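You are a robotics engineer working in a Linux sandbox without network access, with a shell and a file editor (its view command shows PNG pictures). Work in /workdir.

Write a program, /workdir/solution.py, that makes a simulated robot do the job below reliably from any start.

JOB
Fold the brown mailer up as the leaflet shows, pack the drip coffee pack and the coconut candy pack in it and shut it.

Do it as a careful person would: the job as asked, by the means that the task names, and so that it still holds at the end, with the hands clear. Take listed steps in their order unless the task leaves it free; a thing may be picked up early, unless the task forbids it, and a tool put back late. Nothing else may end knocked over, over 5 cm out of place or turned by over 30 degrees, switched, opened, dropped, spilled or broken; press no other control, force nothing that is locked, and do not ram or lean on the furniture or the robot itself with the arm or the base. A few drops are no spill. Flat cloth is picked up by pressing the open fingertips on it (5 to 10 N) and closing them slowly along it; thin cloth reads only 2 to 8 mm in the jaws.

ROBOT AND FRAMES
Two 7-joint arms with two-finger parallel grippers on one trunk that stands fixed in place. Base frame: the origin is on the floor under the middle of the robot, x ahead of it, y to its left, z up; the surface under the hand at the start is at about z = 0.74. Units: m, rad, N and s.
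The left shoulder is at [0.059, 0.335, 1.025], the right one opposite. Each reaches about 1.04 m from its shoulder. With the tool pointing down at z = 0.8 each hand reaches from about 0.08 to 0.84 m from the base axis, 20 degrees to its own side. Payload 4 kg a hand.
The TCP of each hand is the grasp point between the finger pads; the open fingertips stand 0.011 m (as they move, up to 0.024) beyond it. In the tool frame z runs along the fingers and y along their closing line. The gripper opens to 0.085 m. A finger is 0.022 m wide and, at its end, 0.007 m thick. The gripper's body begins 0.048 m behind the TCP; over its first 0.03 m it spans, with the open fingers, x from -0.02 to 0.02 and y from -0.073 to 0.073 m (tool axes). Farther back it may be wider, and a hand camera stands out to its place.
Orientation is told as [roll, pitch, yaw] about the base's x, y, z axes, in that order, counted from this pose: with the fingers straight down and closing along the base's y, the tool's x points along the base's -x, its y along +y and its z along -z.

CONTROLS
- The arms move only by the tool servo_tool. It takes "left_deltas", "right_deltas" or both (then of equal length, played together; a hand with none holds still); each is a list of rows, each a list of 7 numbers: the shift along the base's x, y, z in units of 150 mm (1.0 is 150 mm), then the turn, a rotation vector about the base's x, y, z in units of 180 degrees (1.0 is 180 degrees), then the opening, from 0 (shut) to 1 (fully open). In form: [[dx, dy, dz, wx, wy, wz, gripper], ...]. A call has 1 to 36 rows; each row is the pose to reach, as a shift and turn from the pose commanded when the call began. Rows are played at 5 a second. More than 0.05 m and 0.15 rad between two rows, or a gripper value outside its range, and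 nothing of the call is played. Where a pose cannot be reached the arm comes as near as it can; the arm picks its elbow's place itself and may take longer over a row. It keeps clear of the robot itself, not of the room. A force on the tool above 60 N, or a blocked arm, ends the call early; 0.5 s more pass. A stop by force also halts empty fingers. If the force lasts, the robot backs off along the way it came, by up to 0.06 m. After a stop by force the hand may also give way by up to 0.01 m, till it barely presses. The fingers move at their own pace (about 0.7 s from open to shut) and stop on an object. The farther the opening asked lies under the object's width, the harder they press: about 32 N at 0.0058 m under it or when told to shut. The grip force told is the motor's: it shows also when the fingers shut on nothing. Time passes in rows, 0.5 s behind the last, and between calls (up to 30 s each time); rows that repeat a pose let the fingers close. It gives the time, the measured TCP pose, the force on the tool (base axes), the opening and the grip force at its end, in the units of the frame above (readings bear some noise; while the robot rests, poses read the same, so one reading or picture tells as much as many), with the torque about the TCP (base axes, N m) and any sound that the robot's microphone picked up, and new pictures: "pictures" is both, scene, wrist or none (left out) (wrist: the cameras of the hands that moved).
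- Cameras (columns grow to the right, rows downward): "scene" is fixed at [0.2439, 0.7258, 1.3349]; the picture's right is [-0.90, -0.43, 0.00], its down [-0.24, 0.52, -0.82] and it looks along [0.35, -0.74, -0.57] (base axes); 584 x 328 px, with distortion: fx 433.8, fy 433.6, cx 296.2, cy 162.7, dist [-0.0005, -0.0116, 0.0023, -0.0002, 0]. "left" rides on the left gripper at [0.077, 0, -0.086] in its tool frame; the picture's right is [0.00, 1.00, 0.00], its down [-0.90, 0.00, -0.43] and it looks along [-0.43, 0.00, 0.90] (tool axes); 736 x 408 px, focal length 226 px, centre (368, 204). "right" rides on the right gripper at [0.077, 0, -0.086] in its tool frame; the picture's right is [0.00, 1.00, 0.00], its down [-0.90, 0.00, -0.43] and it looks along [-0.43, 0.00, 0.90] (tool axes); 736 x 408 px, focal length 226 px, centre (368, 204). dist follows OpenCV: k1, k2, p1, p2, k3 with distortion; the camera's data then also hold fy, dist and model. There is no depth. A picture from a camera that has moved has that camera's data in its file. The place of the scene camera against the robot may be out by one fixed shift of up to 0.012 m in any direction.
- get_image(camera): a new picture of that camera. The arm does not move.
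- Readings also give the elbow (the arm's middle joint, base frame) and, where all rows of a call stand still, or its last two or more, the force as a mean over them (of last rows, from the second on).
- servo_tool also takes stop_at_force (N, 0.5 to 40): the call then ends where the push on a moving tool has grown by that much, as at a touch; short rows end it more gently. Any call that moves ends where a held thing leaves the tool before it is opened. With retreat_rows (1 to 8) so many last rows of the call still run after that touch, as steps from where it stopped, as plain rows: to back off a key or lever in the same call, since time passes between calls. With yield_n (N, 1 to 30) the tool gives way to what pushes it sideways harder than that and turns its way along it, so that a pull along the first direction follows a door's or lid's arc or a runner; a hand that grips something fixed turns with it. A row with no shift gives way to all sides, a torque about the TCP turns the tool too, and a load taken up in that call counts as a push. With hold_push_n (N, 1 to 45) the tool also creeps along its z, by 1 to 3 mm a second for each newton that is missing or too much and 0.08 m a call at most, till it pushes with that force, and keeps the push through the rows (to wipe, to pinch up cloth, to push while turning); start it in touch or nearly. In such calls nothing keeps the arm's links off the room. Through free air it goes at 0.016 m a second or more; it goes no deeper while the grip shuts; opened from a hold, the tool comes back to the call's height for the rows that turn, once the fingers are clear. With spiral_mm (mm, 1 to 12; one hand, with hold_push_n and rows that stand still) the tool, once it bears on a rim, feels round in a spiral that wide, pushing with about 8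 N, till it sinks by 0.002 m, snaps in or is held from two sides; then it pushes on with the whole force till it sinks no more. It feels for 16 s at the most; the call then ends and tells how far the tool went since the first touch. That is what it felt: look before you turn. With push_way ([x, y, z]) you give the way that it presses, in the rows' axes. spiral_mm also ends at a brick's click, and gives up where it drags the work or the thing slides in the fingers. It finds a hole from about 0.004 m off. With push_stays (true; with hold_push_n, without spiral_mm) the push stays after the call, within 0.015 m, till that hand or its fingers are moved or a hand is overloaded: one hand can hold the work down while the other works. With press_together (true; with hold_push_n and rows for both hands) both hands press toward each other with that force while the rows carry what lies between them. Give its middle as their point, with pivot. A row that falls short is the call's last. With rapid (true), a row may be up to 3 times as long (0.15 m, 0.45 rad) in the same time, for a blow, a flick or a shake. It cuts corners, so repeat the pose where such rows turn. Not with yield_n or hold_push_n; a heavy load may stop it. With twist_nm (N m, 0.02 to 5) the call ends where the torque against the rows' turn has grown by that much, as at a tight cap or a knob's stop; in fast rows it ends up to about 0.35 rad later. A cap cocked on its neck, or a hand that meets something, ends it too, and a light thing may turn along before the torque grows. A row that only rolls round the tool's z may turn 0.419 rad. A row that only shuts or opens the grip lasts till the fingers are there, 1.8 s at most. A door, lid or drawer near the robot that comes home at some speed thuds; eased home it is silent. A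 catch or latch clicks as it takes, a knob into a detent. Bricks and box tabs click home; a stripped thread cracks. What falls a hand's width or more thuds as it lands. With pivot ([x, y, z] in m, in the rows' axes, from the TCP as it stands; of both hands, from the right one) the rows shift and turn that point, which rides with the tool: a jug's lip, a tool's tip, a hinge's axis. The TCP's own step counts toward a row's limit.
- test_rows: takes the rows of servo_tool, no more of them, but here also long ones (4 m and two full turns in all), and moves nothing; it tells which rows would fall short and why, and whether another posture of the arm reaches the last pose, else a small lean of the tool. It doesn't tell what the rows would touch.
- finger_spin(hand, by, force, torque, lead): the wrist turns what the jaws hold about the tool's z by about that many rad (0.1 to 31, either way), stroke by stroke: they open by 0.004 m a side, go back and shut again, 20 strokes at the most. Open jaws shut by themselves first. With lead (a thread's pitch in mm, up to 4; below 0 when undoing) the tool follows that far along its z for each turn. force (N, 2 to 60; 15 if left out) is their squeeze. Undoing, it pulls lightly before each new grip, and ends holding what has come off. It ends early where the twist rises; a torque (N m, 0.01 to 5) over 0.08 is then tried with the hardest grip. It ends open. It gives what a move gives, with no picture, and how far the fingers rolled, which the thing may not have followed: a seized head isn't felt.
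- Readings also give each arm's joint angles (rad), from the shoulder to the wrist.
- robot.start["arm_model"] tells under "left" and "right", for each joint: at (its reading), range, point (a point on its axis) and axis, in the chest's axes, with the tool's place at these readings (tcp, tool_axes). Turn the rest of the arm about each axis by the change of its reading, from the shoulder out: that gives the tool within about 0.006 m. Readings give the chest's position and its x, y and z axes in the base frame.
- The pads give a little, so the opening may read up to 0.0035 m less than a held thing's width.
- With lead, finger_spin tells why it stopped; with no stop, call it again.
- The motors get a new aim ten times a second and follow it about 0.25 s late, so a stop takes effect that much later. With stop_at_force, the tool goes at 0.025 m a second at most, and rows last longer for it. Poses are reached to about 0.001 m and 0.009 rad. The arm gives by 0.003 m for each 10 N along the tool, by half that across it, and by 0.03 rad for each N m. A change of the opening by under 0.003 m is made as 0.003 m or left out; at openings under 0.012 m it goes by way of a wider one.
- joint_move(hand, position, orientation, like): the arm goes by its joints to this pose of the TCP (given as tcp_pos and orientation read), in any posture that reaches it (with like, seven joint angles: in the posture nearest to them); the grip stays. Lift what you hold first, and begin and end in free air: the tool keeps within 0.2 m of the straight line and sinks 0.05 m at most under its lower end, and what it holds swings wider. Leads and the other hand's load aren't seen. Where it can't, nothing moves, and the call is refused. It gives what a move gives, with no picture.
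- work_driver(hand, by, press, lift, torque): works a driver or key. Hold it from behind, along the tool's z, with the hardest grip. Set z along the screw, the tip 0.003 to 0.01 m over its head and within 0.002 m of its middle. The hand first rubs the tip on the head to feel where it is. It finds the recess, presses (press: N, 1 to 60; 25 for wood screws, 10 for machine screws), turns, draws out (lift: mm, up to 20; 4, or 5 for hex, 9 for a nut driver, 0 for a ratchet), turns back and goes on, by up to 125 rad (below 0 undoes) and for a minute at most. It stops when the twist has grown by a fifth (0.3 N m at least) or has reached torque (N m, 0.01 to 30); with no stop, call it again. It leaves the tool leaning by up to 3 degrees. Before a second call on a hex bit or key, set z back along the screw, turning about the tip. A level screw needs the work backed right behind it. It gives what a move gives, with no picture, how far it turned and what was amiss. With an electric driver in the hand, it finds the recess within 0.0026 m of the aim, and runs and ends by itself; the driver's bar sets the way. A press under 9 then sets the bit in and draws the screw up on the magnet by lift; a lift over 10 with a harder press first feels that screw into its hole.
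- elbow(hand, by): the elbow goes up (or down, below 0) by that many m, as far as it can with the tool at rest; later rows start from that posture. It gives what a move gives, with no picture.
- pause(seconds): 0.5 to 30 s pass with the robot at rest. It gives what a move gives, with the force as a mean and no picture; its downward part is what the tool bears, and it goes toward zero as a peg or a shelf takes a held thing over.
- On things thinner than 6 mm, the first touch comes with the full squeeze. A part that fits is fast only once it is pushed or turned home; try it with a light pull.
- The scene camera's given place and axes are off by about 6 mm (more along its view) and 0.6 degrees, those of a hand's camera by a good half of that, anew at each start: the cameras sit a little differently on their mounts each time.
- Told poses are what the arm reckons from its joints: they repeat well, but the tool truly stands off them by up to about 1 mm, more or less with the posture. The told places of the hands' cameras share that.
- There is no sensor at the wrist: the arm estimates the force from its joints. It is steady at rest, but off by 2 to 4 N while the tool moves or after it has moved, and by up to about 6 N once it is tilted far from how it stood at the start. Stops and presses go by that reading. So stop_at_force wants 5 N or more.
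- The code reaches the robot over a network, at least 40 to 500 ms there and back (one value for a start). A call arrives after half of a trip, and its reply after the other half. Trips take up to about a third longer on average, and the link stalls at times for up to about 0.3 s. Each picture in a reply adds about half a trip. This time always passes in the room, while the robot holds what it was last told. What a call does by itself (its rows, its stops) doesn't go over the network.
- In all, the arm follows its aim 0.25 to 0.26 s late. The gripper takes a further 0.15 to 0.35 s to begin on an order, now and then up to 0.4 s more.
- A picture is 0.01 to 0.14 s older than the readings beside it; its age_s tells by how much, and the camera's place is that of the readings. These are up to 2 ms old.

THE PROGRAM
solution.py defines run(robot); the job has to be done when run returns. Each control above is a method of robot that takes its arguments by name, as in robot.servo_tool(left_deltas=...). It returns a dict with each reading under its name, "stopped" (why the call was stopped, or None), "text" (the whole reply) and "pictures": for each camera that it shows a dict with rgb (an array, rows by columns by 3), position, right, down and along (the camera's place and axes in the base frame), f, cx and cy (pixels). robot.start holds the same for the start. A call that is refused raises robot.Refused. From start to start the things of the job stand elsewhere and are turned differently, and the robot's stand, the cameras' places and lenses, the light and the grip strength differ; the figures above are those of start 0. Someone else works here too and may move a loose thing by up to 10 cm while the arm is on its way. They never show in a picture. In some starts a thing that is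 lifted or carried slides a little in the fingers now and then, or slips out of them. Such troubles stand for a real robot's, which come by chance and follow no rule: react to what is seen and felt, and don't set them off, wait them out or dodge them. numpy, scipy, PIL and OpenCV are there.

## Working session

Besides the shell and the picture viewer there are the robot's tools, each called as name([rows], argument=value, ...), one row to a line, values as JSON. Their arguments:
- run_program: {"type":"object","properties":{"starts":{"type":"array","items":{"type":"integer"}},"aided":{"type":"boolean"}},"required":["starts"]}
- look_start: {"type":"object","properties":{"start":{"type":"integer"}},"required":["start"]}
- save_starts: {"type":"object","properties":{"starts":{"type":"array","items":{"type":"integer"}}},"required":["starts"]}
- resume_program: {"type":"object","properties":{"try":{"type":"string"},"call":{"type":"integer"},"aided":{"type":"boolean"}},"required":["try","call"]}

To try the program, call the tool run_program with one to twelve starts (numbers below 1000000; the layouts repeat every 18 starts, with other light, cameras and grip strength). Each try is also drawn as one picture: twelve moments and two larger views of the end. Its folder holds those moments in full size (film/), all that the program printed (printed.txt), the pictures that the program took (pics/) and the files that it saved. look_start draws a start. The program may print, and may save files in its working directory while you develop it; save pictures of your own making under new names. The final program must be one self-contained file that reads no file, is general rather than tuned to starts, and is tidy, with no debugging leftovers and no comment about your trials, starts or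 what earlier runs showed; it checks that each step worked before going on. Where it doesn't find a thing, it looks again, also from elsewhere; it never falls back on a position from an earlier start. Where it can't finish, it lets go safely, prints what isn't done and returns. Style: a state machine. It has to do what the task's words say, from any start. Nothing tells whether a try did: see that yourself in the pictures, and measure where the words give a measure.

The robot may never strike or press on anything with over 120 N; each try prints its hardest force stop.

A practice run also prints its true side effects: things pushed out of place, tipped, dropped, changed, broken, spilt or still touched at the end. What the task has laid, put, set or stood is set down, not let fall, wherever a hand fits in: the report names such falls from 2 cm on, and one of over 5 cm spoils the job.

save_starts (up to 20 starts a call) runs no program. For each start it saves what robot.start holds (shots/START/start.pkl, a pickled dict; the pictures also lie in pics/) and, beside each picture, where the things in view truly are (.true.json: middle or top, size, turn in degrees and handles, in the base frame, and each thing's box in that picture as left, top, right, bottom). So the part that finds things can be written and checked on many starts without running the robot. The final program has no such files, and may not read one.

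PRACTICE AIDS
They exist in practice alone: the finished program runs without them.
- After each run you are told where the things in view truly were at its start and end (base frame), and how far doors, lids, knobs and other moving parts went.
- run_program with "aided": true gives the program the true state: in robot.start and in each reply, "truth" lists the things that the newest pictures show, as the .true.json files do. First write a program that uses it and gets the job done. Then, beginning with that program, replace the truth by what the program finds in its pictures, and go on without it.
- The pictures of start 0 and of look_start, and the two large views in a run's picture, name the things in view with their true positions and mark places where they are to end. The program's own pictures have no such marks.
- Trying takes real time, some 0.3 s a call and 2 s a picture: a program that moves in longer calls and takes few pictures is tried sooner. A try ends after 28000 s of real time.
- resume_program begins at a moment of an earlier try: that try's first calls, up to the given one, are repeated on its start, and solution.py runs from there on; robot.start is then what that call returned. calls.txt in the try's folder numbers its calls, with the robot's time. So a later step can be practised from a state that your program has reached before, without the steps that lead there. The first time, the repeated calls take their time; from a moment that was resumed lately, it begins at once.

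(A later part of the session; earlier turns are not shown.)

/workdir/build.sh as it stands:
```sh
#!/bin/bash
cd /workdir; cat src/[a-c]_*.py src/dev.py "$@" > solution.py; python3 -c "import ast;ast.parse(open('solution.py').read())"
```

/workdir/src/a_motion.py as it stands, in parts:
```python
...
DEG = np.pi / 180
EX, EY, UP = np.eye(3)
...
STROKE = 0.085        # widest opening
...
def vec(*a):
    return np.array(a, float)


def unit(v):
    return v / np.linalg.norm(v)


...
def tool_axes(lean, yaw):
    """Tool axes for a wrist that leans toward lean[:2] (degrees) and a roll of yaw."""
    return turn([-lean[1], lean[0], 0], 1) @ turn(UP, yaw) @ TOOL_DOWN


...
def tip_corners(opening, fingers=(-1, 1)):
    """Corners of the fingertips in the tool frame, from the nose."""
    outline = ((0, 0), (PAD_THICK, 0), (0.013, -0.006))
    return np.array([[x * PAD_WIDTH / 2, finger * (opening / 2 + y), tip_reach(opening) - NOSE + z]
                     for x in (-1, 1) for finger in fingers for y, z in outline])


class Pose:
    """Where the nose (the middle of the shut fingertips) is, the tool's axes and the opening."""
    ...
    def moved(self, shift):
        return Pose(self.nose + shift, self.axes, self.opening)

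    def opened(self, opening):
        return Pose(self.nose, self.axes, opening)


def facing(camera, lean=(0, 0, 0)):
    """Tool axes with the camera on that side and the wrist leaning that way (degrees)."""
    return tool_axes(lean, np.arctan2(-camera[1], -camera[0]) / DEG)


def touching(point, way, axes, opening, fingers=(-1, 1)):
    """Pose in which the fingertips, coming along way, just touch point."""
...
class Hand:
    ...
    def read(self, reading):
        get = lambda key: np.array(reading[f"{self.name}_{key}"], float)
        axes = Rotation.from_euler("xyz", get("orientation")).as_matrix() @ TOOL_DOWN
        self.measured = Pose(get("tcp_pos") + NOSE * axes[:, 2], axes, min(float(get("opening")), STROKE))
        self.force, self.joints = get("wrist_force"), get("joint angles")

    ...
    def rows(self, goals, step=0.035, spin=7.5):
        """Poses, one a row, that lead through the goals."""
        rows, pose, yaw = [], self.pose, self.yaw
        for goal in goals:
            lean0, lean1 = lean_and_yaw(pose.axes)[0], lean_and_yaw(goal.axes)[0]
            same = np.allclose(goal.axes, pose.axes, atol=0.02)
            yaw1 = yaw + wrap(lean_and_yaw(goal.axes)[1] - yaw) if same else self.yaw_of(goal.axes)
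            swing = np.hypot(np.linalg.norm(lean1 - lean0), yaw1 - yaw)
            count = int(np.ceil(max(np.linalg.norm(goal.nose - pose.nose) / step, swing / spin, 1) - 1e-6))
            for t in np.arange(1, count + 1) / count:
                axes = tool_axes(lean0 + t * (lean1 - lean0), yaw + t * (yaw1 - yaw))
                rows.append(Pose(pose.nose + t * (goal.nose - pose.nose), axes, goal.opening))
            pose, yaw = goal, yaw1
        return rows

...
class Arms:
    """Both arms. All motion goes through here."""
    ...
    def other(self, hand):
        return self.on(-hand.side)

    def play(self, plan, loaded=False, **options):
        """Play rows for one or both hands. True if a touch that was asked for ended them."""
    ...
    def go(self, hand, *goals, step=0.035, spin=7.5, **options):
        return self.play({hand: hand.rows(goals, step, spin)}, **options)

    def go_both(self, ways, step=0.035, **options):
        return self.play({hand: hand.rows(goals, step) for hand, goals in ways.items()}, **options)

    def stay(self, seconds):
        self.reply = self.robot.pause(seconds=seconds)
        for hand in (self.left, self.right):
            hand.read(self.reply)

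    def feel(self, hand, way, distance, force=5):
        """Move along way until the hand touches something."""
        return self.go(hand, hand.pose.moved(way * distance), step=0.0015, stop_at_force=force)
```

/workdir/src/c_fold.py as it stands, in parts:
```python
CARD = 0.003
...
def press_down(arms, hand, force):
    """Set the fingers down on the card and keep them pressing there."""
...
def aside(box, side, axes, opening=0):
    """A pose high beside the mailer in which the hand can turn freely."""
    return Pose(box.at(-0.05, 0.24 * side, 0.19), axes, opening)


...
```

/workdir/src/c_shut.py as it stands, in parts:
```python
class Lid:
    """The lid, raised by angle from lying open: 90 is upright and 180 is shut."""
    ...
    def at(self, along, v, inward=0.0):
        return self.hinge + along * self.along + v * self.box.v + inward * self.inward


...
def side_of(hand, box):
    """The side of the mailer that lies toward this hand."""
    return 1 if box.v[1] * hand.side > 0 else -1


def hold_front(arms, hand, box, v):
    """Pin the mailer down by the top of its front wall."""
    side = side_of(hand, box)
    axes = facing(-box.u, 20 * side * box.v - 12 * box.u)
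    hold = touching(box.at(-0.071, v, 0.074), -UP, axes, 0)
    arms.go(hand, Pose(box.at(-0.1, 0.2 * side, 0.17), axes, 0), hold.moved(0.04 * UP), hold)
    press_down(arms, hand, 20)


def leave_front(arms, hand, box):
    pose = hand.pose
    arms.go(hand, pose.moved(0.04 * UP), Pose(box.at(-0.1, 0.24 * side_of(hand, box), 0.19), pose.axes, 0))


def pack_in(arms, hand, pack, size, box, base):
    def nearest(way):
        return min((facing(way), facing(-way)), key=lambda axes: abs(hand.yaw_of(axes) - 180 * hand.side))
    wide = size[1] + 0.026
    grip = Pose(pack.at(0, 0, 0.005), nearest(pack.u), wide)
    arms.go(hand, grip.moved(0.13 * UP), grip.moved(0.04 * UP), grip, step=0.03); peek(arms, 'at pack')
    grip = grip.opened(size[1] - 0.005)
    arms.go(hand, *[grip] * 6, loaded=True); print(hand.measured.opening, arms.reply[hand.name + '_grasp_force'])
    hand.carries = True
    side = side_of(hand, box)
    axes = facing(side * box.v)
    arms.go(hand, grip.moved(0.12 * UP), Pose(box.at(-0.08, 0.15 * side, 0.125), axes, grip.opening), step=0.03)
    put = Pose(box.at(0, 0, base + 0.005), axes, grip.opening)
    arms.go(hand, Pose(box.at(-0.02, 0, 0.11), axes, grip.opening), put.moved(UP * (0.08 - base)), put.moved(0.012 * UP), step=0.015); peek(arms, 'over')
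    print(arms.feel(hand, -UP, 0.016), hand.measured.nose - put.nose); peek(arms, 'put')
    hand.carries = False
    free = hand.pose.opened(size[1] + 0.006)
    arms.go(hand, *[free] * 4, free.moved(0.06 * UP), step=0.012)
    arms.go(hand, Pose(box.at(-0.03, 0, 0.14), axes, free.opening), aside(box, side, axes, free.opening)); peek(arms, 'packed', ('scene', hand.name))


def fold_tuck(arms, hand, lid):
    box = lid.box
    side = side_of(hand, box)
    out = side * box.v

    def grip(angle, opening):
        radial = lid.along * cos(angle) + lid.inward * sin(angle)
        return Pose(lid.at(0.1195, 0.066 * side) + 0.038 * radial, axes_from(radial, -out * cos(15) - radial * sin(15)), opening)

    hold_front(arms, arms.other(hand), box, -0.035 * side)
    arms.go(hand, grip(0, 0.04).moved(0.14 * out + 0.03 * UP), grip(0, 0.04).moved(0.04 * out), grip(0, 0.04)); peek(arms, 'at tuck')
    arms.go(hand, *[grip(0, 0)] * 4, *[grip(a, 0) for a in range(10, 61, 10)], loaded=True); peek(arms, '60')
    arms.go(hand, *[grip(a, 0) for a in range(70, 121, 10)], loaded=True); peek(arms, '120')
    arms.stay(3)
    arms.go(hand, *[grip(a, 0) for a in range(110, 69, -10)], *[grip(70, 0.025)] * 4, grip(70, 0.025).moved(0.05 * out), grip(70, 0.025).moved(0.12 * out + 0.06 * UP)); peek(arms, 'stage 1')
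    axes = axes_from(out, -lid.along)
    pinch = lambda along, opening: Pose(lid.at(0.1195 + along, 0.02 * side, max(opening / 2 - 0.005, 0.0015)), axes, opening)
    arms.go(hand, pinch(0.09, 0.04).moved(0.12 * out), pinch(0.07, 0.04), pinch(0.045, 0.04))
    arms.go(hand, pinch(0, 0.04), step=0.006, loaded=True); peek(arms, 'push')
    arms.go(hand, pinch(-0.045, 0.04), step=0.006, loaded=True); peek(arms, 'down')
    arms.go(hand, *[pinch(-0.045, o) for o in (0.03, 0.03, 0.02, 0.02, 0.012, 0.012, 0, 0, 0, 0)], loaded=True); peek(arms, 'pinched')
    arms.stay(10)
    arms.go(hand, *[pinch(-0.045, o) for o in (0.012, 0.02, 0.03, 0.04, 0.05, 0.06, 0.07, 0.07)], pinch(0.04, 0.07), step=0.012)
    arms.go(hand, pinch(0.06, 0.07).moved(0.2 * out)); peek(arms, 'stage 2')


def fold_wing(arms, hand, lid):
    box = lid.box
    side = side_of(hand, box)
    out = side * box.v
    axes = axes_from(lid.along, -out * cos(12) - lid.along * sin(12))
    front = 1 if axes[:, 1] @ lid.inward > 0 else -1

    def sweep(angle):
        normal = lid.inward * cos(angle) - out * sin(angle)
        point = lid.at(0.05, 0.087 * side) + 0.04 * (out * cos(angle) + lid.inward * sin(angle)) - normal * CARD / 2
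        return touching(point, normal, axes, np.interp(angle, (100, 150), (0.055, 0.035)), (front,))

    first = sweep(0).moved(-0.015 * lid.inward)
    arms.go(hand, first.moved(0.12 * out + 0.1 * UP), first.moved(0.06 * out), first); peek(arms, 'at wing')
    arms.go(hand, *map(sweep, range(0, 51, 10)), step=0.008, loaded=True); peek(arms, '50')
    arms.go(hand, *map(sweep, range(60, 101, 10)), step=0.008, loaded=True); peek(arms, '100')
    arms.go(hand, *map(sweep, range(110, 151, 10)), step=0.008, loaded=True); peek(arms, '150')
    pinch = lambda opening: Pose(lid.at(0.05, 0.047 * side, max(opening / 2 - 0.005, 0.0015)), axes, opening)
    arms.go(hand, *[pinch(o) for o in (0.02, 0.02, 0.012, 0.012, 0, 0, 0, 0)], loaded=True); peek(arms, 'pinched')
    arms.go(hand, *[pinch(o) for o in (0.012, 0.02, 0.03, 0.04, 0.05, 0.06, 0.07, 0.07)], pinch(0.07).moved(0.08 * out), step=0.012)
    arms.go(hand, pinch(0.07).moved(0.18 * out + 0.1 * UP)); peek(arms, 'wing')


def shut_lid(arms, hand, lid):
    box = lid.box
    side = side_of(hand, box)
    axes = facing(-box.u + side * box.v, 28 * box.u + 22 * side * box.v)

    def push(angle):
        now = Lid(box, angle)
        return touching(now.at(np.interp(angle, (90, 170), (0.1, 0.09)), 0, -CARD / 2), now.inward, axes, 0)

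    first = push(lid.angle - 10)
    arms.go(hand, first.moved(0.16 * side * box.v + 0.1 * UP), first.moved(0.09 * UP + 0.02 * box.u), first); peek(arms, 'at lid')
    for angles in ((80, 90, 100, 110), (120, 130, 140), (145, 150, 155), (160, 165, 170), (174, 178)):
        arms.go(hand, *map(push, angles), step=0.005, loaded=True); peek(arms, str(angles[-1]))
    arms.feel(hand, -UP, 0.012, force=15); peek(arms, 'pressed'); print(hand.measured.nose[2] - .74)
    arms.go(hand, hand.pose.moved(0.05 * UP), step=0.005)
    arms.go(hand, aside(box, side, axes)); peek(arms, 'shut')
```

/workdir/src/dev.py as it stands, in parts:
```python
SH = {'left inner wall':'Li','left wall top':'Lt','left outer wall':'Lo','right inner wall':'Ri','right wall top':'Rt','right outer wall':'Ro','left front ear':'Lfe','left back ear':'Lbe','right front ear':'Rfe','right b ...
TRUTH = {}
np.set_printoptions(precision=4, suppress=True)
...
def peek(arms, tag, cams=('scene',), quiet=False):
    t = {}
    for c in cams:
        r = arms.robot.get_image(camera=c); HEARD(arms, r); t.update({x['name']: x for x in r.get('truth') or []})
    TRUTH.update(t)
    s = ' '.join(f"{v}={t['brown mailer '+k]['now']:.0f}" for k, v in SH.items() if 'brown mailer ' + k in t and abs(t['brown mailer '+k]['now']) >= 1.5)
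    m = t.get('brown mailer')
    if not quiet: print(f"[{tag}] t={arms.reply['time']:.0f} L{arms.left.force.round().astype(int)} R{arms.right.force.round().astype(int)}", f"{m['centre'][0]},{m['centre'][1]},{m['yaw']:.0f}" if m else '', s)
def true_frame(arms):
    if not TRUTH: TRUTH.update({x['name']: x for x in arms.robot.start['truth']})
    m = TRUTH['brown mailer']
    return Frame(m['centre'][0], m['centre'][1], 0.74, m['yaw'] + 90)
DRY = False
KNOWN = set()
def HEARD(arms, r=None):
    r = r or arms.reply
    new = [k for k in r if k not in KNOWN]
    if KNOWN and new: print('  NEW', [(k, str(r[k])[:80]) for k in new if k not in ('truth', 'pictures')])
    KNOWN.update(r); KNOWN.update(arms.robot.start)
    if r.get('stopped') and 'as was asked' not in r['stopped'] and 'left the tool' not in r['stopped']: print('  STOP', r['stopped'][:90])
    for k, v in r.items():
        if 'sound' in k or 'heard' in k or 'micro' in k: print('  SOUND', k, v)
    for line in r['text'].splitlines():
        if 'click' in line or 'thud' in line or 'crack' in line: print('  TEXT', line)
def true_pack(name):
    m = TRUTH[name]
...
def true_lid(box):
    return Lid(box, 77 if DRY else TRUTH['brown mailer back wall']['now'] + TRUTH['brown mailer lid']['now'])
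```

```bash
cd /workdir
python3 - <<'E'
s=open('src/c_shut.py').read()
i=s.index("def shut_lid")
s=s[:i]+'''def hold_side(arms, hand, box):
    """Pin the mailer down by the top of a side wall, leaning out of the lid's way."""
    side = side_of(hand, box)
    out = side * box.v
    axes = facing(-out, 45 * out)
    hold = touching(box.at(-0.03, 0.096 * side, 0.074), -UP, axes, 0.035)
    arms.go(hand, Pose(box.at(-0.04, 0.22 * side, 0.17), axes, 0.035), hold.moved(0.03 * UP + 0.02 * out), hold)
    press_down(arms, hand, 25)


def shut_lid(arms, hand, lid):
    box = lid.box
    side = side_of(hand, box)
    holder = arms.other(hand)
    axes = facing(side * box.v, 12 * side * box.v)
    rear = 1 if axes[:, 1] @ box.u > 0 else -1

    def push(angle):
        now = Lid(box, angle)
        tuck = Lid(box, angle + np.interp(angle, (125, 145, 160, 172), (95, 114, 114, 92)))
        point = now.at(np.interp(angle, (90, 120, 145), (0.08, 0.068, 0.045)), 0, -CARD / 2)
        opening = STROKE
        for _ in range(6):
            pose = touching(point, now.inward, axes, opening, (rear,))
            gap = ((now.at(0.1195, 0) - pose.nose - tip_corners(opening, (-rear,)) @ axes.T) @ tuck.inward).min() - CARD / 2
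            opening = np.clip(opening - gap, 0.06, STROKE) if angle > 120 else STROKE
        return pose

    hold_side(arms, holder, box)
    first = push(90).moved(0.034 * box.u)
    arms.go(hand, first.moved(0.16 * side * box.v + 0.09 * UP), first.moved(0.075 * UP), first, step=0.025); peek(arms, 'at lid')
    for angles in ((90, 100, 110), (120, 130), (135, 140, 145), (149, 152), (155, 158)):
        arms.go(hand, *map(push, angles), step=0.003, loaded=True); peek(arms, str(angles[-1])); print(hand.pose.opening, hand.measured.opening)
    arms.go(holder, holder.pose.moved(0.012 * UP), holder.pose.moved(0.03 * UP - 0.04 * side * box.v), aside(box, -side, holder.pose.axes)); peek(arms, 'unheld')
    for angles in ((162, 166, 170), (174, 178), (180, 182), (184,)):
        arms.go(hand, *map(push, angles), step=0.002, loaded=True); peek(arms, str(angles[-1])); print(hand.pose.opening, hand.measured.nose[2] - .74)
    arms.go(hand, hand.pose.moved(0.05 * UP), step=0.005)
    arms.go(hand, aside(box, side, axes)); peek(arms, 'shut', ('scene', 'left', 'right'))
'''
open('src/c_shut.py','w').write(s)
s=open('src/dev.py').read()
s=s.replace("if KNOWN and new: print","new = [k for k in new if not any(w in k for w in ('mean force', 'joints allow', 'stopped in row', 'still pressing', 'heard'))]\n    if KNOWN and new: print")
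s=s.replace("""    for line in r['text'].splitlines():
        if 'click' in line or 'thud' in line or 'crack' in line: print('  TEXT', line)
""","")
s=s.replace("s = ' '.join(f\"{v}={t['brown mailer '+k]['now']:.0f}\" for k, v in SH.items() if 'brown mailer ' + k in t and abs(t['brown mailer '+k]['now']) >= 1.5)",
"s = ' '.join(f\"{v}={t['brown mailer '+k]['now']:.0f}\" for k, v in SH.items() if 'brown mailer ' + k in t and abs(t['brown mailer '+k]['now'] - LAST.get(k, 0)) >= 1)\n    LAST.update({k: t['brown mailer '+k]['now'] for k in SH if 'brown mailer ' + k in t and abs(t['brown mailer '+k]['now'] - LAST.get(k, 0)) >= 1})")
s=s.replace("TRUTH = {}","TRUTH = {}; LAST = {}")
open('src/dev.py','w').write(s)
E
cat > t1.py <<'E'
def run(robot):
    arms = Arms(robot); peek(arms, 'start', ('scene', 'left', 'right')); box = true_frame(arms)
    leave_front(arms, arms.left, box); peek(arms, 'left', ('scene', 'left', 'right')); box = true_frame(arms)
    shut_lid(arms, arms.right, true_lid(box))
E
./build.sh t1.py;  python3 dry.py 14 .503 .04 179 | cut -c1-110
```

```text
start          t=    0 err=0 margin=9.00 j6=9.00 gap=9000 low=9000 stand=9000
left           t=    2 err=0 margin=0.48(l7) j6=1.43 gap=352 low=294 stand=334
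at lid         t=   22 err=0 margin=0.53(r7) j6=0.62 gap=79 low=106 stand=273
110            t=   27 err=0 margin=0.81(l4) j6=0.62 gap=58 low=106 stand=273
0.085 0.085
130            t=   30 err=0 margin=0.81(l4) j6=0.62 gap=50 low=106 stand=273
0.081082235569031 0.081082235569031
145            t=   32 err=0 margin=0.81(l4) j6=0.62 gap=50 low=106 stand=273
0.07132299636877422 0.07132299636877422
152            t=   33 err=0 margin=0.81(l4) j6=0.62 gap=51 low=106 stand=273
0.06989244922877219 0.06989244922877219
158            t=   34 err=0 margin=0.81(l4) j6=0.62 gap=52 low=106 stand=273
0.0695723836018483 0.0695723836018483
unheld         t=   36 err=0 margin=0.81(l4) j6=0.64 gap=55 low=118 stand=275
170            t=   39 err=0 margin=0.89(l6) j6=0.84 gap=189 low=149 stand=283
0.07388980941541035 0.06784325759855558
178            t=   40 err=0 margin=0.89(l6) j6=0.83 gap=189 low=143 stand=283
0.07272651632263781 0.061733690931107255
182            t=   41 err=0 margin=0.89(l6) j6=0.82 gap=190 low=140 stand=283
0.07260867879427012 0.05862248803376213
184            t=   42 err=0 margin=0.89(l6) j6=0.82 gap=190 low=138 stand=283
0.07269136205696321 0.057111083353917014
shut           t=   48 err=0 margin=0.89(l6) j6=0.83 gap=189 low=143 stand=283
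```

resume_program(try="029_start14", call=289, aided=true)

```text
start 14: the program ran to its end; ended at 774 s after 39 calls; force stops 0; side effects: drip coffee pack was let fall 4 cm into its place; picture: runs/031_start14/film.png
truly, at the start (base frame, m): brown mailer middle [0.57, 0.0, 0.741], turned -5.0 degrees; drip coffee pack middle [0.733, 0.417, 0.749], turned 97.0 degrees; brown mailer inside top [0.571, 0.004, 0.743], turned -5.0 degrees; coconut candy pack middle [0.597, -0.249, 0.749], turned -33.0 degrees; brown mailer tuck flap middle [0.595, 0.271, 0.741], turned to -0.0 degrees (shut 90.0, open 0.0); brown mailer left lid wing middle [0.477, 0.195, 0.741], turned to 0.0 degrees (shut 90.0, open 0.0); brown mailer lid middle [0.587, 0.183, 0.741], turned to -0.0 degrees (shut 90.0, open 0.0); brown mailer right lid wing middle [0.697, 0.174, 0.741], turned to 0.0 degrees (shut 90.0, open 0.0); brown mailer back wall middle [0.579, 0.093, 0.741], turned to -0.0 degrees (shut 90.0, open 0.0); brown mailer left back ear middle [0.457, 0.102, 0.741], turned to 0.0 degrees (shut 90.0, open 0.0); brown mailer left front ear middle [0.44, -0.08, 0.741], turned to -0.0 degrees (shut 90.0, open 0.0); brown mailer front wall middle [0.562, -0.093, 0.741], turned to 0.0 degrees (shut 90.0, open 0.0); brown mailer right back ear middle [0.701, 0.08, 0.741], turned to 0.0 degrees (shut 90.0, open 0.0); brown mailer left outer wall middle [0.441, 0.012, 0.741], turned to -0.0 degrees (shut 90.0, open 0.0); brown mailer left wall top middle [0.406, 0.015, 0.741], turned to 0.0 degrees (shut 90.0, open 0.0); brown mailer left inner wall middle [0.372, 0.018, 0.741], turned to 0.0 degrees (shut 90.0, open 0.0)
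truly, at the end (base frame, m): brown mailer middle [0.501, 0.038, 0.741], turned 90.0 degrees; drip coffee pack middle [0.731, 0.417, 0.749], turned 98.0 degrees; coconut candy pack middle [0.502, 0.04, 0.752], turned -90.0 degrees; brown mailer right wall top middle [0.501, 0.133, 0.805], turned to 81.3 degrees (shut 90.0, open 0.0); brown mailer right lid wing middle [0.504, 0.12, 0.821], turned to 102.1 degrees (shut 90.0, open 0.0); brown mailer left lid wing middle [0.505, -0.046, 0.82], turned to 97.8 degrees (shut 90.0, open 0.0); brown mailer left wall top middle [0.502, -0.057, 0.805], turned to 80.9 degrees (shut 90.0, open 0.0); brown mailer right outer wall middle [0.501, 0.137, 0.773], turned to 89.6 degrees (shut 90.0, open 0.0); brown mailer right inner wall middle [0.501, 0.129, 0.775], turned to 98.0 degrees (shut 90.0, open 0.0); brown mailer left outer wall middle [0.502, -0.06, 0.773], turned to 89.6 degrees (shut 90.0, open 0.0); brown mailer tuck flap middle [0.549, 0.038, 0.847], turned to 103.7 degrees (shut 90.0, open 0.0); brown mailer lid middle [0.49, 0.038, 0.839], turned to 53.9 degrees (shut 90.0, open 0.0); brown mailer front wall middle [0.563, 0.038, 0.773], turned to 89.4 degrees (shut 90.0, open 0.0)
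truly, parts that move: brown mailer tuck flap turns from 90 (shut) to 0 (open) degrees: -0 at the start, -0 to 112.6 on the way, 103.7 at the end; brown mailer left lid wing turns from 90 (shut) to 0 (open) degrees: 0 at the start, 0 to 97.9 on the way, 97.8 at the end; brown mailer lid turns from 90 (shut) to 0 (open) degrees: -0 at the start, -13.8 to 90.1 on the way, 53.9 at the end; brown mailer right lid wing turns from 90 (shut) to 0 (open) degrees: 0 at the start, 0 to 114.3 on the way, 102.1 at the end; brown mailer back wall turns from 90 (shut) to 0 (open) degrees: -0 at the start, -0 to 91.2 on the way, 91.2 at the end; brown mailer left back ear turns from 90 (shut) to 0 (open) degrees: 0 at the start, 0 to 0 on the way, 0 at the end; brown mailer left front ear turns from 90 (shut) to 0 (open) degrees: -0 at the start, -0 to -0 on the way, -0 at the end; brown mailer front wall turns from 90 (shut) to 0 (open) degrees: 0 at the start, 0 to 89.4 on the way, 89.4 at the end
[start] t=710 L[ 1  1 19] R[-2  4 -2] 0.499,0.038,90 Li=98 Lt=81 Lo=90 Ri=98 Rt=81 Ro=90 Rfe=90 F=88 B=89 lid=-14 Lw=98 T=104
[left] t=715 L[ 0 -2  0] R[-2  4 -2] 0.498,0.038,90 F=89 Rw=102
[at lid] t=736 L[-1 -1 25] R[-3  1  4] 0.498,0.038,90 
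[110] t=742 L[-1 -1 25] R[-5  0  2] 0.498,0.038,90 B=91 lid=16
0.085 0.085
[130] t=745 L[-1  0 25] R[-3  2  7] 0.498,0.038,90 lid=33
0.0810822355690311 0.0819
[145] t=748 L[-1  0 25] R[-3  1  7] 0.498,0.038,90 lid=46 Rw=105 T=112
0.0713229963687744 0.072
[152] t=751 L[-1 -1 25] R[-4  1  7] 0.498,0.038,90 lid=55 Rw=111
0.06989244922877219 0.0701
[158] t=753 L[-1 -1 25] R[-4  0 10] 0.498,0.038,90 lid=58 Rw=114
0.06957238360184842 0.0704
[unheld] t=757 L[ 0 -1  0] R[-2  1  8] 0.498,0.038,90 lid=62 Rw=102
[170] t=760 L[ 0 -1  0] R[-2  1  6] 0.498,0.038,90 lid=75 T=103
0.0738898094154103 0.06842231370167884
[178] t=762 L[ 0 -1  0] R[-3  2  5] 0.498,0.038,90 lid=84
0.0727265163226378 0.062122266746228005
[182] t=764 L[ 0 -1  0] R[-3  1  5] 0.498,0.038,90 lid=88
0.07260867879427009 0.059022313701678875
[184] t=766 L[ 0 -1  0] R[-4  1  4] 0.498,0.038,90 lid=90
0.07269136205696314 0.056822313701678895
[shut] t=772 L[ 1 -1  0] R[-3  1  2] 0.501,0.038,90 lid=54
```

```bash
cd /workdir; tail -9 runs/031_start14/calls.txt | tr '\n' ';'
cat > t1.py <<'E'
def run(robot):
    arms = Arms(robot); peek(arms, 'start', ('scene', 'left', 'right')); box = true_frame(arms)
    hand = arms.left; side = -1; out = side * box.v
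    axes = facing(out, 30 * out)
    on = lambda z: touching(box.at(-0.047, 0.06 * side, z), -UP, axes, 0)
    arms.go(hand, on(0.12).moved(0.08 * out), on(0.076))
    print(arms.feel(hand, -UP, 0.02), hand.measured.nose - on(0).nose); peek(arms, 'touch')
    for dz in (0.003, 0.003, 0.003, 0.004):
        arms.go(hand, *[hand.pose.moved(-dz * UP)] * 5, loaded=True); peek(arms, f'press'); print(hand.measured.nose - on(0).nose)
    arms.go(arms.right, arms.right.pose.moved(0.05 * UP), aside(box, 1, arms.right.pose.axes)); peek(arms, 'right off')
    arms.stay(30)
    arms.go(hand, hand.pose.moved(0.07 * UP), step=0.005); arms.go(hand, aside(box, side, axes)); peek(arms, 'free', ('scene', 'left', 'right'))
E
./build.sh t1.py
```

```text
320 764.2 s servo_tool;321 764.6 s get_image;322 765.9 s servo_tool;323 766.3 s get_image;324 769.4 s servo_tool;325 771.9 s servo_tool;326 772.3 s get_image;327 772.9 s get_image;328 773.5 s get_image;
```

resume_program(try="031_start14", call=323, aided=true)

```text
start 14: the program ran to its end; ended at 833 s after 22 calls; force stops 0; side effects: drip coffee pack was let fall 4 cm into its place; picture: runs/032_start14/film.png
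truly, at the start (base frame, m): brown mailer middle [0.57, 0.0, 0.741], turned -5.0 degrees; drip coffee pack middle [0.733, 0.417, 0.749], turned 97.0 degrees; brown mailer inside top [0.571, 0.004, 0.743], turned -5.0 degrees; coconut candy pack middle [0.597, -0.249, 0.749], turned -33.0 degrees; brown mailer tuck flap middle [0.595, 0.271, 0.741], turned to -0.0 degrees (shut 90.0, open 0.0); brown mailer left lid wing middle [0.477, 0.195, 0.741], turned to 0.0 degrees (shut 90.0, open 0.0); brown mailer lid middle [0.587, 0.183, 0.741], turned to -0.0 degrees (shut 90.0, open 0.0); brown mailer right lid wing middle [0.697, 0.174, 0.741], turned to 0.0 degrees (shut 90.0, open 0.0); brown mailer back wall middle [0.579, 0.093, 0.741], turned to -0.0 degrees (shut 90.0, open 0.0); brown mailer left back ear middle [0.457, 0.102, 0.741], turned to 0.0 degrees (shut 90.0, open 0.0); brown mailer left front ear middle [0.44, -0.08, 0.741], turned to -0.0 degrees (shut 90.0, open 0.0); brown mailer front wall middle [0.562, -0.093, 0.741], turned to 0.0 degrees (shut 90.0, open 0.0); brown mailer right back ear middle [0.701, 0.08, 0.741], turned to 0.0 degrees (shut 90.0, open 0.0); brown mailer left outer wall middle [0.441, 0.012, 0.741], turned to -0.0 degrees (shut 90.0, open 0.0); brown mailer left wall top middle [0.406, 0.015, 0.741], turned to 0.0 degrees (shut 90.0, open 0.0); brown mailer left inner wall middle [0.372, 0.018, 0.741], turned to 0.0 degrees (shut 90.0, open 0.0)
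truly, at the end (base frame, m): brown mailer middle [0.499, 0.038, 0.741], turned 90.0 degrees; drip coffee pack middle [0.731, 0.417, 0.749], turned 98.0 degrees; brown mailer left wall top middle [0.499, -0.057, 0.805], turned to 80.9 degrees (shut 90.0, open 0.0); brown mailer right wall top middle [0.499, 0.133, 0.805], turned to 81.3 degrees (shut 90.0, open 0.0); brown mailer left lid wing middle [0.504, -0.046, 0.807], turned to 97.8 degrees (shut 90.0, open 0.0); brown mailer right lid wing middle [0.504, 0.12, 0.807], turned to 102.1 degrees (shut 90.0, open 0.0); brown mailer left outer wall middle [0.499, -0.06, 0.773], turned to 89.6 degrees (shut 90.0, open 0.0); brown mailer right outer wall middle [0.499, 0.137, 0.773], turned to 89.6 degrees (shut 90.0, open 0.0); brown mailer tuck flap middle [0.554, 0.038, 0.823], turned to 103.7 degrees (shut 90.0, open 0.0); brown mailer lid middle [0.494, 0.038, 0.828], turned to 66.0 degrees (shut 90.0, open 0.0); brown mailer front wall middle [0.561, 0.038, 0.773], turned to 89.5 degrees (shut 90.0, open 0.0)
truly, parts that move: brown mailer tuck flap turns from 90 (shut) to 0 (open) degrees: -0 at the start, -0 to 112.6 on the way, 103.7 at the end; brown mailer left lid wing turns from 90 (shut) to 0 (open) degrees: 0 at the start, 0 to 97.9 on the way, 97.8 at the end; brown mailer lid turns from 90 (shut) to 0 (open) degrees: -0 at the start, -13.8 to 91.5 on the way, 66 at the end; brown mailer right lid wing turns from 90 (shut) to 0 (open) degrees: 0 at the start, 0 to 114.3 on the way, 102.1 at the end; brown mailer back wall turns from 90 (shut) to 0 (open) degrees: -0 at the start, -0 to 91.3 on the way, 91.2 at the end; brown mailer left back ear turns from 90 (shut) to 0 (open) degrees: 0 at the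 start, 0 to 0 on the way, 0 at the end; brown mailer left front ear turns from 90 (shut) to 0 (open) degrees: -0 at the start, -0 to -0 on the way, -0 at the end; brown mailer front wall turns from 90 (shut) to 0 (open) degrees: 0 at the start, 0 to 89.5 on the way, 89.5 at the end
[start] t=766 L[ 0 -1  0] R[-4  1  4] 0.498,0.038,90 Li=98 Lt=81 Lo=90 Ri=98 Rt=81 Ro=90 Rfe=90 F=89 B=91 lid=90 Lw=98 Rw=102 T=103
True [0.0004 0.001  0.0604]
[touch] t=779 L[ 0 -2  2] R[-2  1  3]  lid=92
[press] t=782 L[-2 -1  7] R[-2  0  2]  
[0.0005 0.001  0.0601]
[press] t=784 L[-3 -1 12] R[-2  0  2]  
[0.0006 0.0009 0.0599]
[press] t=787 L[-5  0 18] R[-2  0  2]  
[0.0008 0.0009 0.0597]
[press] t=789 L[-6  1 23] R[-2  0  2]  
[0.0009 0.0009 0.0597]
[right off] t=793 L[-6  1 23] R[-3  2  0]  
[free] t=831 L[ 1 -1  1] R[-3  2  1] 0.499,0.038,90 lid=66
```

```bash
cd /workdir
python3 - <<'E'
s=open('src/c_shut.py').read()
i=s.index("def hold_front"); j=s.index("def pack_in")
s=s[:i]+'''def hold_front(arms, hand, box, v):
    """Take the front wall between the fingers and pin the mailer down by it."""
    out = side_of(hand, box) * box.v
    axes = facing(out, 20 * out)
    grip = Pose(box.at(-0.0625, v, 0.036), axes, 0.028)
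    arms.go(hand, grip.moved(-0.13 * axes[:, 2] - 0.04 * box.u + 0.06 * out), grip.moved(-0.06 * axes[:, 2]), grip, step=0.025)
    arms.go(hand, *[grip.opened(0)] * 5, loaded=True)
    inward = unit(vec(0.06, 0.335 * hand.side, 0) - grip.nose * vec(1, 1, 0))
    arms.play({hand: [grip.opened(0).moved(0.0007 * inward)] * 4}, hold_push_n=14, push_way=[0, 0, -1], push_stays=True)


def leave_front(arms, hand, box):
    pose = hand.pose.moved(0.004 * UP)
    arms.go(hand, pose, pose, *[pose.opened(0.028)] * 4, pose.opened(0.028).moved(-0.06 * pose.axes[:, 2]),
            Pose(box.at(-0.1, 0.24 * side_of(hand, box), 0.19), pose.axes, 0.028))


'''+s[j:]
i=s.index("    arms.stay(3)\n"); j=s.index("def fold_wing")
s=s[:i]+'''    arms.go(hand, *[grip(a, 0) for a in range(110, 69, -10)], *[grip(70, 0.025)] * 4, grip(70, 0.025).moved(0.05 * out), grip(70, 0.025).moved(0.12 * out)); peek(arms, 'tuck')


'''+s[j:]
s=s.replace("hold_front(arms, arms.other(hand), box, -0.035 * side)","hold_front(arms, arms.other(hand), box, 0.035 * side)")
s=s.replace("loaded=True); peek(arms, 'pinched')\n","loaded=True); peek(arms, 'pinched')\n    arms.stay(5)\n")
i=s.index("def shut_lid")
s=s[:i]+'''def shut_lid(arms, hand, lid):
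    """One finger drives the lid while the other keeps the tuck bent in until it is behind the front wall."""
    box = lid.box
    side = side_of(hand, box)
    out = side * box.v
    holder = arms.other(hand)

    def straddle(angle, bend, radius):
        axes = facing(out, 12 * out + np.interp(angle, (80, 125), (14, 0)) * box.u)
        rear = 1 if axes[:, 1] @ box.u > 0 else -1
        top, tuck = Lid(box, angle), Lid(box, angle + bend)
        corner = top.at(0.1195, 0)
        opening = 0.05
        for _ in range(8):
            pose = touching(corner + radius * tuck.along - CARD / 2 * tuck.inward, tuck.inward, axes, opening, (-rear,))
            gap = ((corner - pose.nose - tip_corners(opening, (rear,)) @ axes.T) @ top.inward).min() - CARD / 2
            opening = min(opening - gap + np.interp(angle, (80, 100), (0.004, 0)), STROKE)
        return pose

    hold_side(arms, holder, box)
    first = straddle(lid.angle, 60, 0.048)
    arms.go(hand, first.moved(0.16 * out + 0.04 * UP), first.moved(0.02 * UP), step=0.025); peek(arms, 'at lid')
    arms.go(hand, *[straddle(lid.angle, b, np.interp(b, (60, 90, 108), (0.048, 0.04, 0.04))) for b in range(60, 109, 8)], step=0.004, loaded=True); peek(arms, 'bent')
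    bend = lambda angle: np.interp(angle, (90, 110, 135, 148), (108, 102, 102, 114))
    for angles in ((85, 90, 100, 110), (120, 130), (135, 140, 145), (149, 152), (155, 158, 160)):
        arms.go(hand, *[straddle(a, bend(a), np.interp(a, (140, 160), (0.04, 0.028))) for a in angles], step=0.003, loaded=True); peek(arms, str(angles[-1])); print(hand.pose.opening, hand.measured.opening)
    arms.go(holder, holder.pose.moved(0.012 * UP), holder.pose.moved(0.03 * UP - 0.04 * side * box.v), aside(box, -side, holder.pose.axes)); peek(arms, 'unheld')
    axes = hand.pose.axes
    rear = 1 if axes[:, 1] @ box.u > 0 else -1
    push = lambda angle: touching(Lid(box, angle).at(0.045, 0, -CARD / 2), Lid(box, angle).inward, axes, STROKE, (rear,))
    for angles in ((164, 167, 170), (174, 178), (180, 183)):
        arms.go(hand, *map(push, angles), step=0.002, loaded=True); peek(arms, str(angles[-1])); print(hand.pose.opening, hand.measured.nose[2] - .74)
    arms.go(hand, hand.pose.moved(0.05 * UP), step=0.005)
    arms.go(hand, aside(box, side, axes)); peek(arms, 'shut', ('scene', 'left', 'right'))
'''
open('src/c_shut.py','w').write(s)
E
cat > t1.py <<'E'
def run(robot):
    arms = Arms(robot); peek(arms, 'start', ('scene', 'left', 'right')); box = true_frame(arms)
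    if DRY: arms.go_both({h: [aside(box, side_of(h, box), facing(-box.u))] for h in (arms.left, arms.right)}); peek(arms, 'aside')
    fold_tuck(arms, arms.left, true_lid(box)); box = true_frame(arms)
    fold_wing(arms, arms.left, true_lid(box)); box = true_frame(arms)
    leave_front(arms, arms.right, box)
    hold_front(arms, arms.left, box, 0.035)
    fold_wing(arms, arms.right, true_lid(box)); box = true_frame(arms)
    leave_front(arms, arms.left, box); peek(arms, 'wings', ('scene', 'left', 'right')); box = true_frame(arms)
    shut_lid(arms, arms.right, true_lid(box))
E
./build.sh t1.py;  python3 dry.py 14 .503 .04 179 | cut -c1-110; grep -n " 56[3-7]" runs/029_start14/calls.txt
```

```text
start          t=    0 err=0 margin=9.00 j6=9.00 gap=9000 low=9000 stand=9000
aside          t=    6 err=0 margin=0.60(l6) j6=1.17 gap=291 low=294 stand=356
at tuck        t=   19 err=0 margin=0.36(l4) j6=0.46 gap=111 low=100 stand=178
60             t=   23 err=0 margin=0.36(l4) j6=0.46 gap=87 low=100 stand=178
120            t=   27 err=0 margin=0.75(l6) j6=0.80 gap=68 low=89 stand=212
tuck           t=   31 err=0 margin=0.68(l6) j6=0.80 gap=69 low=100 stand=215
231:231 564.8 s servo_tool
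232:232 565.1 s get_image
233:233 565.7 s get_imageTraceback (most recent call last):
  File "/workdir/dry.py", line 78, in <module>
    g['run'](robot)
    ~~~~~~~~^^^^^^^
  File "solution.py", line 656, in run
    fold_wing(arms, arms.left, true_lid(box)); box = true_frame(arms)
    ~~~~~~~~~^^^^^^^^^^^^^^^^^^^^^^^^^^^^^^^^
  File "solution.py", line 561, in fold_wing
    arms.go(hand, first.moved(0.12 * out + 0.1 * UP), first.moved(0.06 * out), first); peek(arms, 'at wing')
    ~~~~~~~^^^^^^^^^^^^^^^^^^^^^^^^^^^^^^^^^^^^^^^^^^^^^^^^^^^^^^^^^^^^^^^^^^^^^^^^^^
  File "solution.py", line 208, in go
    return self.play({hand: hand.rows(goals, step, spin)}, **options)
           ~~~~~~~~~^^^^^^^^^^^^^^^^^^^^^^^^^^^^^^^^^^^^^^^^^^^^^^^^^
  File "solution.py", line 183, in play
    self.reply = self.robot.servo_tool(**deltas, **options)
                 ~~~~~~~~~~~~~~~~~~~~~^^^^^^^^^^^^^^^^^^^^^
  File "/workdir/dry.py", line 61, in servo_tool
    r = Rot.from_rotvec(full[:, 3:6] * np.pi); assert (r[1:] * r[:-1].inv()).magnitude().max() <= .15, 'wide turn'
                                                      ^^^^^^^^^^^^^^^^^^^^^^^^^^^^^^^^^^^^^^^^^^^^^^^
AssertionError: wide turn
```

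```bash
cd /workdir; python3 - <<'E'
s=open('src/a_motion.py').read()
old=s[s.index("            swing = np.hypot("):s.index("            pose, yaw = goal, yaw1")]
new='''            between = lambda t: tool_axes(lean0 + t * (lean1 - lean0), yaw + t * (yaw1 - yaw))
            swing = 100 / DEG * max(Rotation.from_matrix(between(t + 0.01) @ between(t).T).magnitude() for t in (0, 0.5, 0.99))
            count = int(np.ceil(max(np.linalg.norm(goal.nose - pose.nose) / step, swing / spin, 1) - 1e-6))
            for t in np.arange(1, count + 1) / count:
                rows.append(Pose(pose.nose + t * (goal.nose - pose.nose), between(t), goal.opening))
'''
s=s.replace(old,new)
open('src/a_motion.py','w').write(s)
E
./build.sh t1.py;  python3 dry.py 14 .503 .04 179 | cut -c1-110 | tail -n +7
```

```text
at wing        t=   35 err=0 margin=0.41(l4) j6=0.57 gap=138 low=62 stand=63
50             t=   37 err=0 margin=0.43(l4) j6=0.58 gap=102 low=63 stand=75
100            t=   39 err=0 margin=0.55(l4) j6=0.55 gap=67 low=66 stand=86
150            t=   41 err=0 margin=0.51(l4) j6=0.46 gap=55 low=69 stand=94
pinched        t=   43 err=0 margin=0.49(l4) j6=0.43 gap=59 low=77 stand=99
wing           t=   54 err=0 margin=0.49(l4) j6=0.43 gap=32 low=77 stand=99
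at wing        t=   76 err=0 margin=0.13(r7) j6=0.28 gap=138 low=62 stand=112
50             t=   79 err=0 margin=0.14(r7) j6=0.30 gap=102 low=63 stand=118
100            t=   80 err=0 margin=0.21(r7) j6=0.33 gap=67 low=66 stand=148
150            t=   82 err=0 margin=0.19(r7) j6=0.22 gap=55 low=69 stand=145
pinched        t=   85 err=0 margin=0.18(r7) j6=0.18 gap=58 low=77 stand=144
wing           t=   95 err=0 margin=0.18(r7) j6=0.18 gap=32 low=77 stand=144
wings          t=   99 err=0 margin=0.52(r7) j6=0.76 gap=200 low=104 stand=226
at lid         t=  118 err=0 margin=0.40(r7) j6=0.62 gap=102 low=106 stand=226
bent           t=  122 err=0 margin=0.35(r7) j6=0.62 gap=90 low=106 stand=287
110            t=  127 err=0 margin=0.36(r7) j6=0.62 gap=76 low=106 stand=287
0.04489175086843386 0.04489175086843386
130            t=  131 err=0 margin=0.62(r7) j6=0.62 gap=58 low=106 stand=287
0.0539148809901112 0.0539148809901112
145            t=  134 err=0 margin=0.69(r7) j6=0.62 gap=54 low=106 stand=287
0.06597656511566177 0.06597656511566177
152            t=  136 err=0 margin=0.69(r7) j6=0.62 gap=57 low=106 stand=287
0.07201805372518787 0.07201805372518787
160            t=  138 err=0 margin=0.68(r7) j6=0.62 gap=61 low=106 stand=287
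0.085 0.085
unheld         t=  141 err=0 margin=0.68(r7) j6=0.64 gap=67 low=118 stand=292
170            t=  145 err=0 margin=0.68(r7) j6=0.80 gap=188 low=145 stand=302
0.085 0.06382582346828736
178            t=  146 err=0 margin=0.70(r7) j6=0.84 gap=189 low=139 stand=302
0.085 0.05735115860401685
183            t=  148 err=0 margin=0.70(r7) j6=0.83 gap=190 low=135 stand=302
0.085 0.05346327396037742
shut           t=  153 err=0 margin=0.70(r7) j6=0.84 gap=188 low=140 stand=302
```

```bash
cd /workdir; sed -i 's/-out \* cos(12) - lid.along \* sin(12)/-out * cos(27) - lid.along * sin(27)/' src/c_shut.py; ./build.sh t1.py;  python3 dry.py 14 .503 .04 179 | cut -c1-110 | sed -n 7,18p
```

```text
at wing        t=   35 err=0 margin=0.26(l4) j6=0.34 gap=137 low=90 stand=131
50             t=   37 err=0 margin=0.28(l4) j6=0.35 gap=102 low=88 stand=147
100            t=   39 err=0 margin=0.42(l4) j6=0.35 gap=67 low=95 stand=179
150            t=   41 err=0 margin=0.38(l4) j6=0.26 gap=55 low=98 stand=188
pinched        t=   43 err=0 margin=0.36(l4) j6=0.23 gap=57 low=100 stand=198
wing           t=   54 err=0 margin=0.36(l4) j6=0.23 gap=31 low=100 stand=192
at wing        t=   76 err=0 margin=0.14(r4) j6=0.08 gap=137 low=90 stand=129
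50             t=   79 err=0 margin=0.15(r7) j6=0.00 gap=101 low=88 stand=138
100            t=   80 err=0 margin=0.20(r7) j6=0.08 gap=67 low=95 stand=185
150            t=   82 err=0 margin=0.21(r7) j6=0.00 gap=55 low=98 stand=192
pinched        t=   85 err=0 margin=0.23(r7) j6=0.11 gap=57 low=100 stand=190
wing           t=   95 err=0 margin=0.23(r7) j6=0.01 gap=31 low=100 stand=190
```

resume_program(try="029_start14", call=233, aided=true)

```text
start 14: the program ran to its end; ended at 754 s after 81 calls; force stops 0; side effects: drip coffee pack was let fall 4 cm into its place; picture: runs/033_start14/film.png
truly, at the start (base frame, m): brown mailer middle [0.57, 0.0, 0.741], turned -5.0 degrees; drip coffee pack middle [0.733, 0.417, 0.749], turned 97.0 degrees; brown mailer inside top [0.571, 0.004, 0.743], turned -5.0 degrees; coconut candy pack middle [0.597, -0.249, 0.749], turned -33.0 degrees; brown mailer tuck flap middle [0.595, 0.271, 0.741], turned to -0.0 degrees (shut 90.0, open 0.0); brown mailer left lid wing middle [0.477, 0.195, 0.741], turned to 0.0 degrees (shut 90.0, open 0.0); brown mailer lid middle [0.587, 0.183, 0.741], turned to -0.0 degrees (shut 90.0, open 0.0); brown mailer right lid wing middle [0.697, 0.174, 0.741], turned to 0.0 degrees (shut 90.0, open 0.0); brown mailer back wall middle [0.579, 0.093, 0.741], turned to -0.0 degrees (shut 90.0, open 0.0); brown mailer left back ear middle [0.457, 0.102, 0.741], turned to 0.0 degrees (shut 90.0, open 0.0); brown mailer left front ear middle [0.44, -0.08, 0.741], turned to -0.0 degrees (shut 90.0, open 0.0); brown mailer front wall middle [0.562, -0.093, 0.741], turned to 0.0 degrees (shut 90.0, open 0.0); brown mailer right back ear middle [0.701, 0.08, 0.741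], turned to 0.0 degrees (shut 90.0, open 0.0); brown mailer left outer wall middle [0.441, 0.012, 0.741], turned to -0.0 degrees (shut 90.0, open 0.0); brown mailer left wall top middle [0.406, 0.015, 0.741], turned to 0.0 degrees (shut 90.0, open 0.0); brown mailer left inner wall middle [0.372, 0.018, 0.741], turned to 0.0 degrees (shut 90.0, open 0.0)
truly, at the end (base frame, m): brown mailer middle [0.511, 0.045, 0.741], turned 86.0 degrees; drip coffee pack middle [0.731, 0.417, 0.749], turned 98.0 degrees; coconut candy pack middle [0.513, 0.047, 0.752], turned -94.0 degrees; brown mailer right lid wing middle [0.517, 0.127, 0.826], turned to 102.6 degrees (shut 90.0, open 0.0); brown mailer right wall top middle [0.517, 0.14, 0.805], turned to 81.3 degrees (shut 90.0, open 0.0); brown mailer left lid wing middle [0.506, -0.037, 0.825], turned to 102.1 degrees (shut 90.0, open 0.0); brown mailer left wall top middle [0.504, -0.05, 0.805], turned to 80.9 degrees (shut 90.0, open 0.0); brown mailer right outer wall middle [0.518, 0.144, 0.773], turned to 89.6 degrees (shut 90.0, open 0.0); brown mailer left outer wall middle [0.504, -0.053, 0.773], turned to 89.6 degrees (shut 90.0, open 0.0); brown mailer tuck flap middle [0.568, 0.041, 0.869], turned to 63.9 degrees (shut 90.0, open 0.0); brown mailer lid middle [0.496, 0.046, 0.843], turned to 49.8 degrees (shut 90.0, open 0.0); brown mailer front wall middle [0.572, 0.041, 0.773], turned to 90.0 degrees (shut 90.0, open 0.0)
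truly, parts that move: brown mailer tuck flap turns from 90 (shut) to 0 (open) degrees: -0 at the start, -0.8 to 120.3 on the way, 63.9 at the end; brown mailer left lid wing turns from 90 (shut) to 0 (open) degrees: 0 at the start, 0 to 172 on the way, 102.1 at the end; brown mailer lid turns from 90 (shut) to 0 (open) degrees: -0 at the start, -14.8 to 84.7 on the way, 49.8 at the end; brown mailer right lid wing turns from 90 (shut) to 0 (open) degrees: 0 at the start, 0 to 172 on the way, 102.6 at the end; brown mailer back wall turns from 90 (shut) to 0 (open) degrees: -0 at the start, -0 to 91.2 on the way, 90.8 at the end; brown mailer left back ear turns from 90 (shut) to 0 (open) degrees: 0 at the start, 0 to 0 on the way, 0 at the end; brown mailer left front ear turns from 90 (shut) to 0 (open) degrees: -0 at the start, -0 to -0 on the way, -0 at the end; brown mailer front wall turns from 90 (shut) to 0 (open) degrees: 0 at the start, 0 to 91.2 on the way, 90 at the end
[start] t=566 L[ 0  0 -1] R[-2  0  2] 0.503,0.04,89 Lt=81 Lo=90 Ri=98 Rt=81 Rfe=90 Rbe=90 F=89 B=89 lid=-12
[at tuck] t=580 L[-1  1  0] R[-2  0 14] 0.504,0.04,89 
[60] t=584 L[-1  2  3] R[-3  0 14] 0.504,0.04,89 T=60
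[120] t=588 L[2 4 4] R[-3  0 13] 0.504,0.04,89 T=120
[tuck] t=595 L[-1  0  2] R[-2  0 13] 0.505,0.04,89 T=64
[at wing] t=600 L[-1  0  0] R[-2  0 14] 0.505,0.04,89 
[50] t=603 L[-4  2  0] R[-1  0 15] 0.505,0.04,89 F=91 B=91 lid=-4 Rw=28
[100] t=606 L[ 0  4 -1] R[-1  0 14] 0.505,0.04,89 lid=-8 Rw=95
[150] t=608 L[0 3 1] R[-2  0 14] 0.505,0.04,89 F=90 B=90 lid=-14 Rw=146
[pinched] t=614 L[0 1 1] R[-2  0 14] 0.505,0.04,89 Rw=172
[wing] t=627 L[-1  0  1] R[-2  0 14] 0.506,0.04,89 Rw=103
[at wing] t=654 L[-3 -1 14] R[-2  3 -1] 0.507,0.04,89 
[50] t=657 L[-1 -2 14] R[-5  0  0] 0.507,0.04,89 F=91 B=91 lid=-4 Lw=25
[100] t=659 L[-2 -2 14] R[-3  0  0] 0.508,0.041,89 lid=-9 Lw=94
[150] t=662 L[-2 -1 14] R[-2  3  1] 0.508,0.041,89 F=90 B=90 lid=-14 Lw=148
[pinched] t=665 L[-2 -1 13] R[-1  6  4] 0.508,0.041,89 Lw=172
[wing] t=679 L[-2 -1 13] R[-4  3 -1] 0.508,0.041,89 Lw=102
[wings] t=684 L[ 0 -2  0] R[-5  4 -2] 0.508,0.041,89 Li=98 Ro=90
[at lid] t=705 L[-2 -1 24] R[-2  3  0] 0.508,0.041,89 
[bent] t=710 L[-1  0 25] R[-5  2  4] 0.508,0.041,89 lid=-10 T=102
[110] t=717 L[-2  0 25] R[-3  2  4] 0.508,0.041,89 B=91 lid=19 T=98
0.04489175086843386 0.0456
[130] t=721 L[-1  0 25] R[-2  1  7] 0.508,0.041,89 lid=35
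0.0539148809901112 0.0557
[145] t=725 L[-2  0 25] R[-1  3  9] 0.508,0.041,89 lid=48 Rw=106 T=109
0.06597656511566177 0.0669
[152] t=728 L[-2  0 24] R[-4 -1  9] 0.508,0.041,89 lid=50 Rw=107 T=114
0.07201805372518787 0.0744
[160] t=732 L[-1  0 24] R[-2  2 12] 0.508,0.041,89 lid=56 Rw=112 T=112
0.085 0.085
[unheld] t=736 L[ 0 -1  0] R[-1  3 11] 0.508,0.041,89 lid=58 Rw=103
[170] t=740 L[ 0 -2  0] R[-3  2  7] 0.513,0.05,89 lid=70 T=86
0.085 0.06620772738775271
[178] t=743 L[ 0 -1  0] R[-3  0  4] 0.513,0.05,89 lid=82 T=65
0.085 0.058407480716403004
[183] t=745 L[ 0 -1  0] R[-5 -1  7] 0.513,0.05,89 lid=85 T=61
0.085 0.056107727387752715
[shut] t=752 L[ 0 -1  1] R[-2  1  1] 0.511,0.045,86 lid=50 T=64
```

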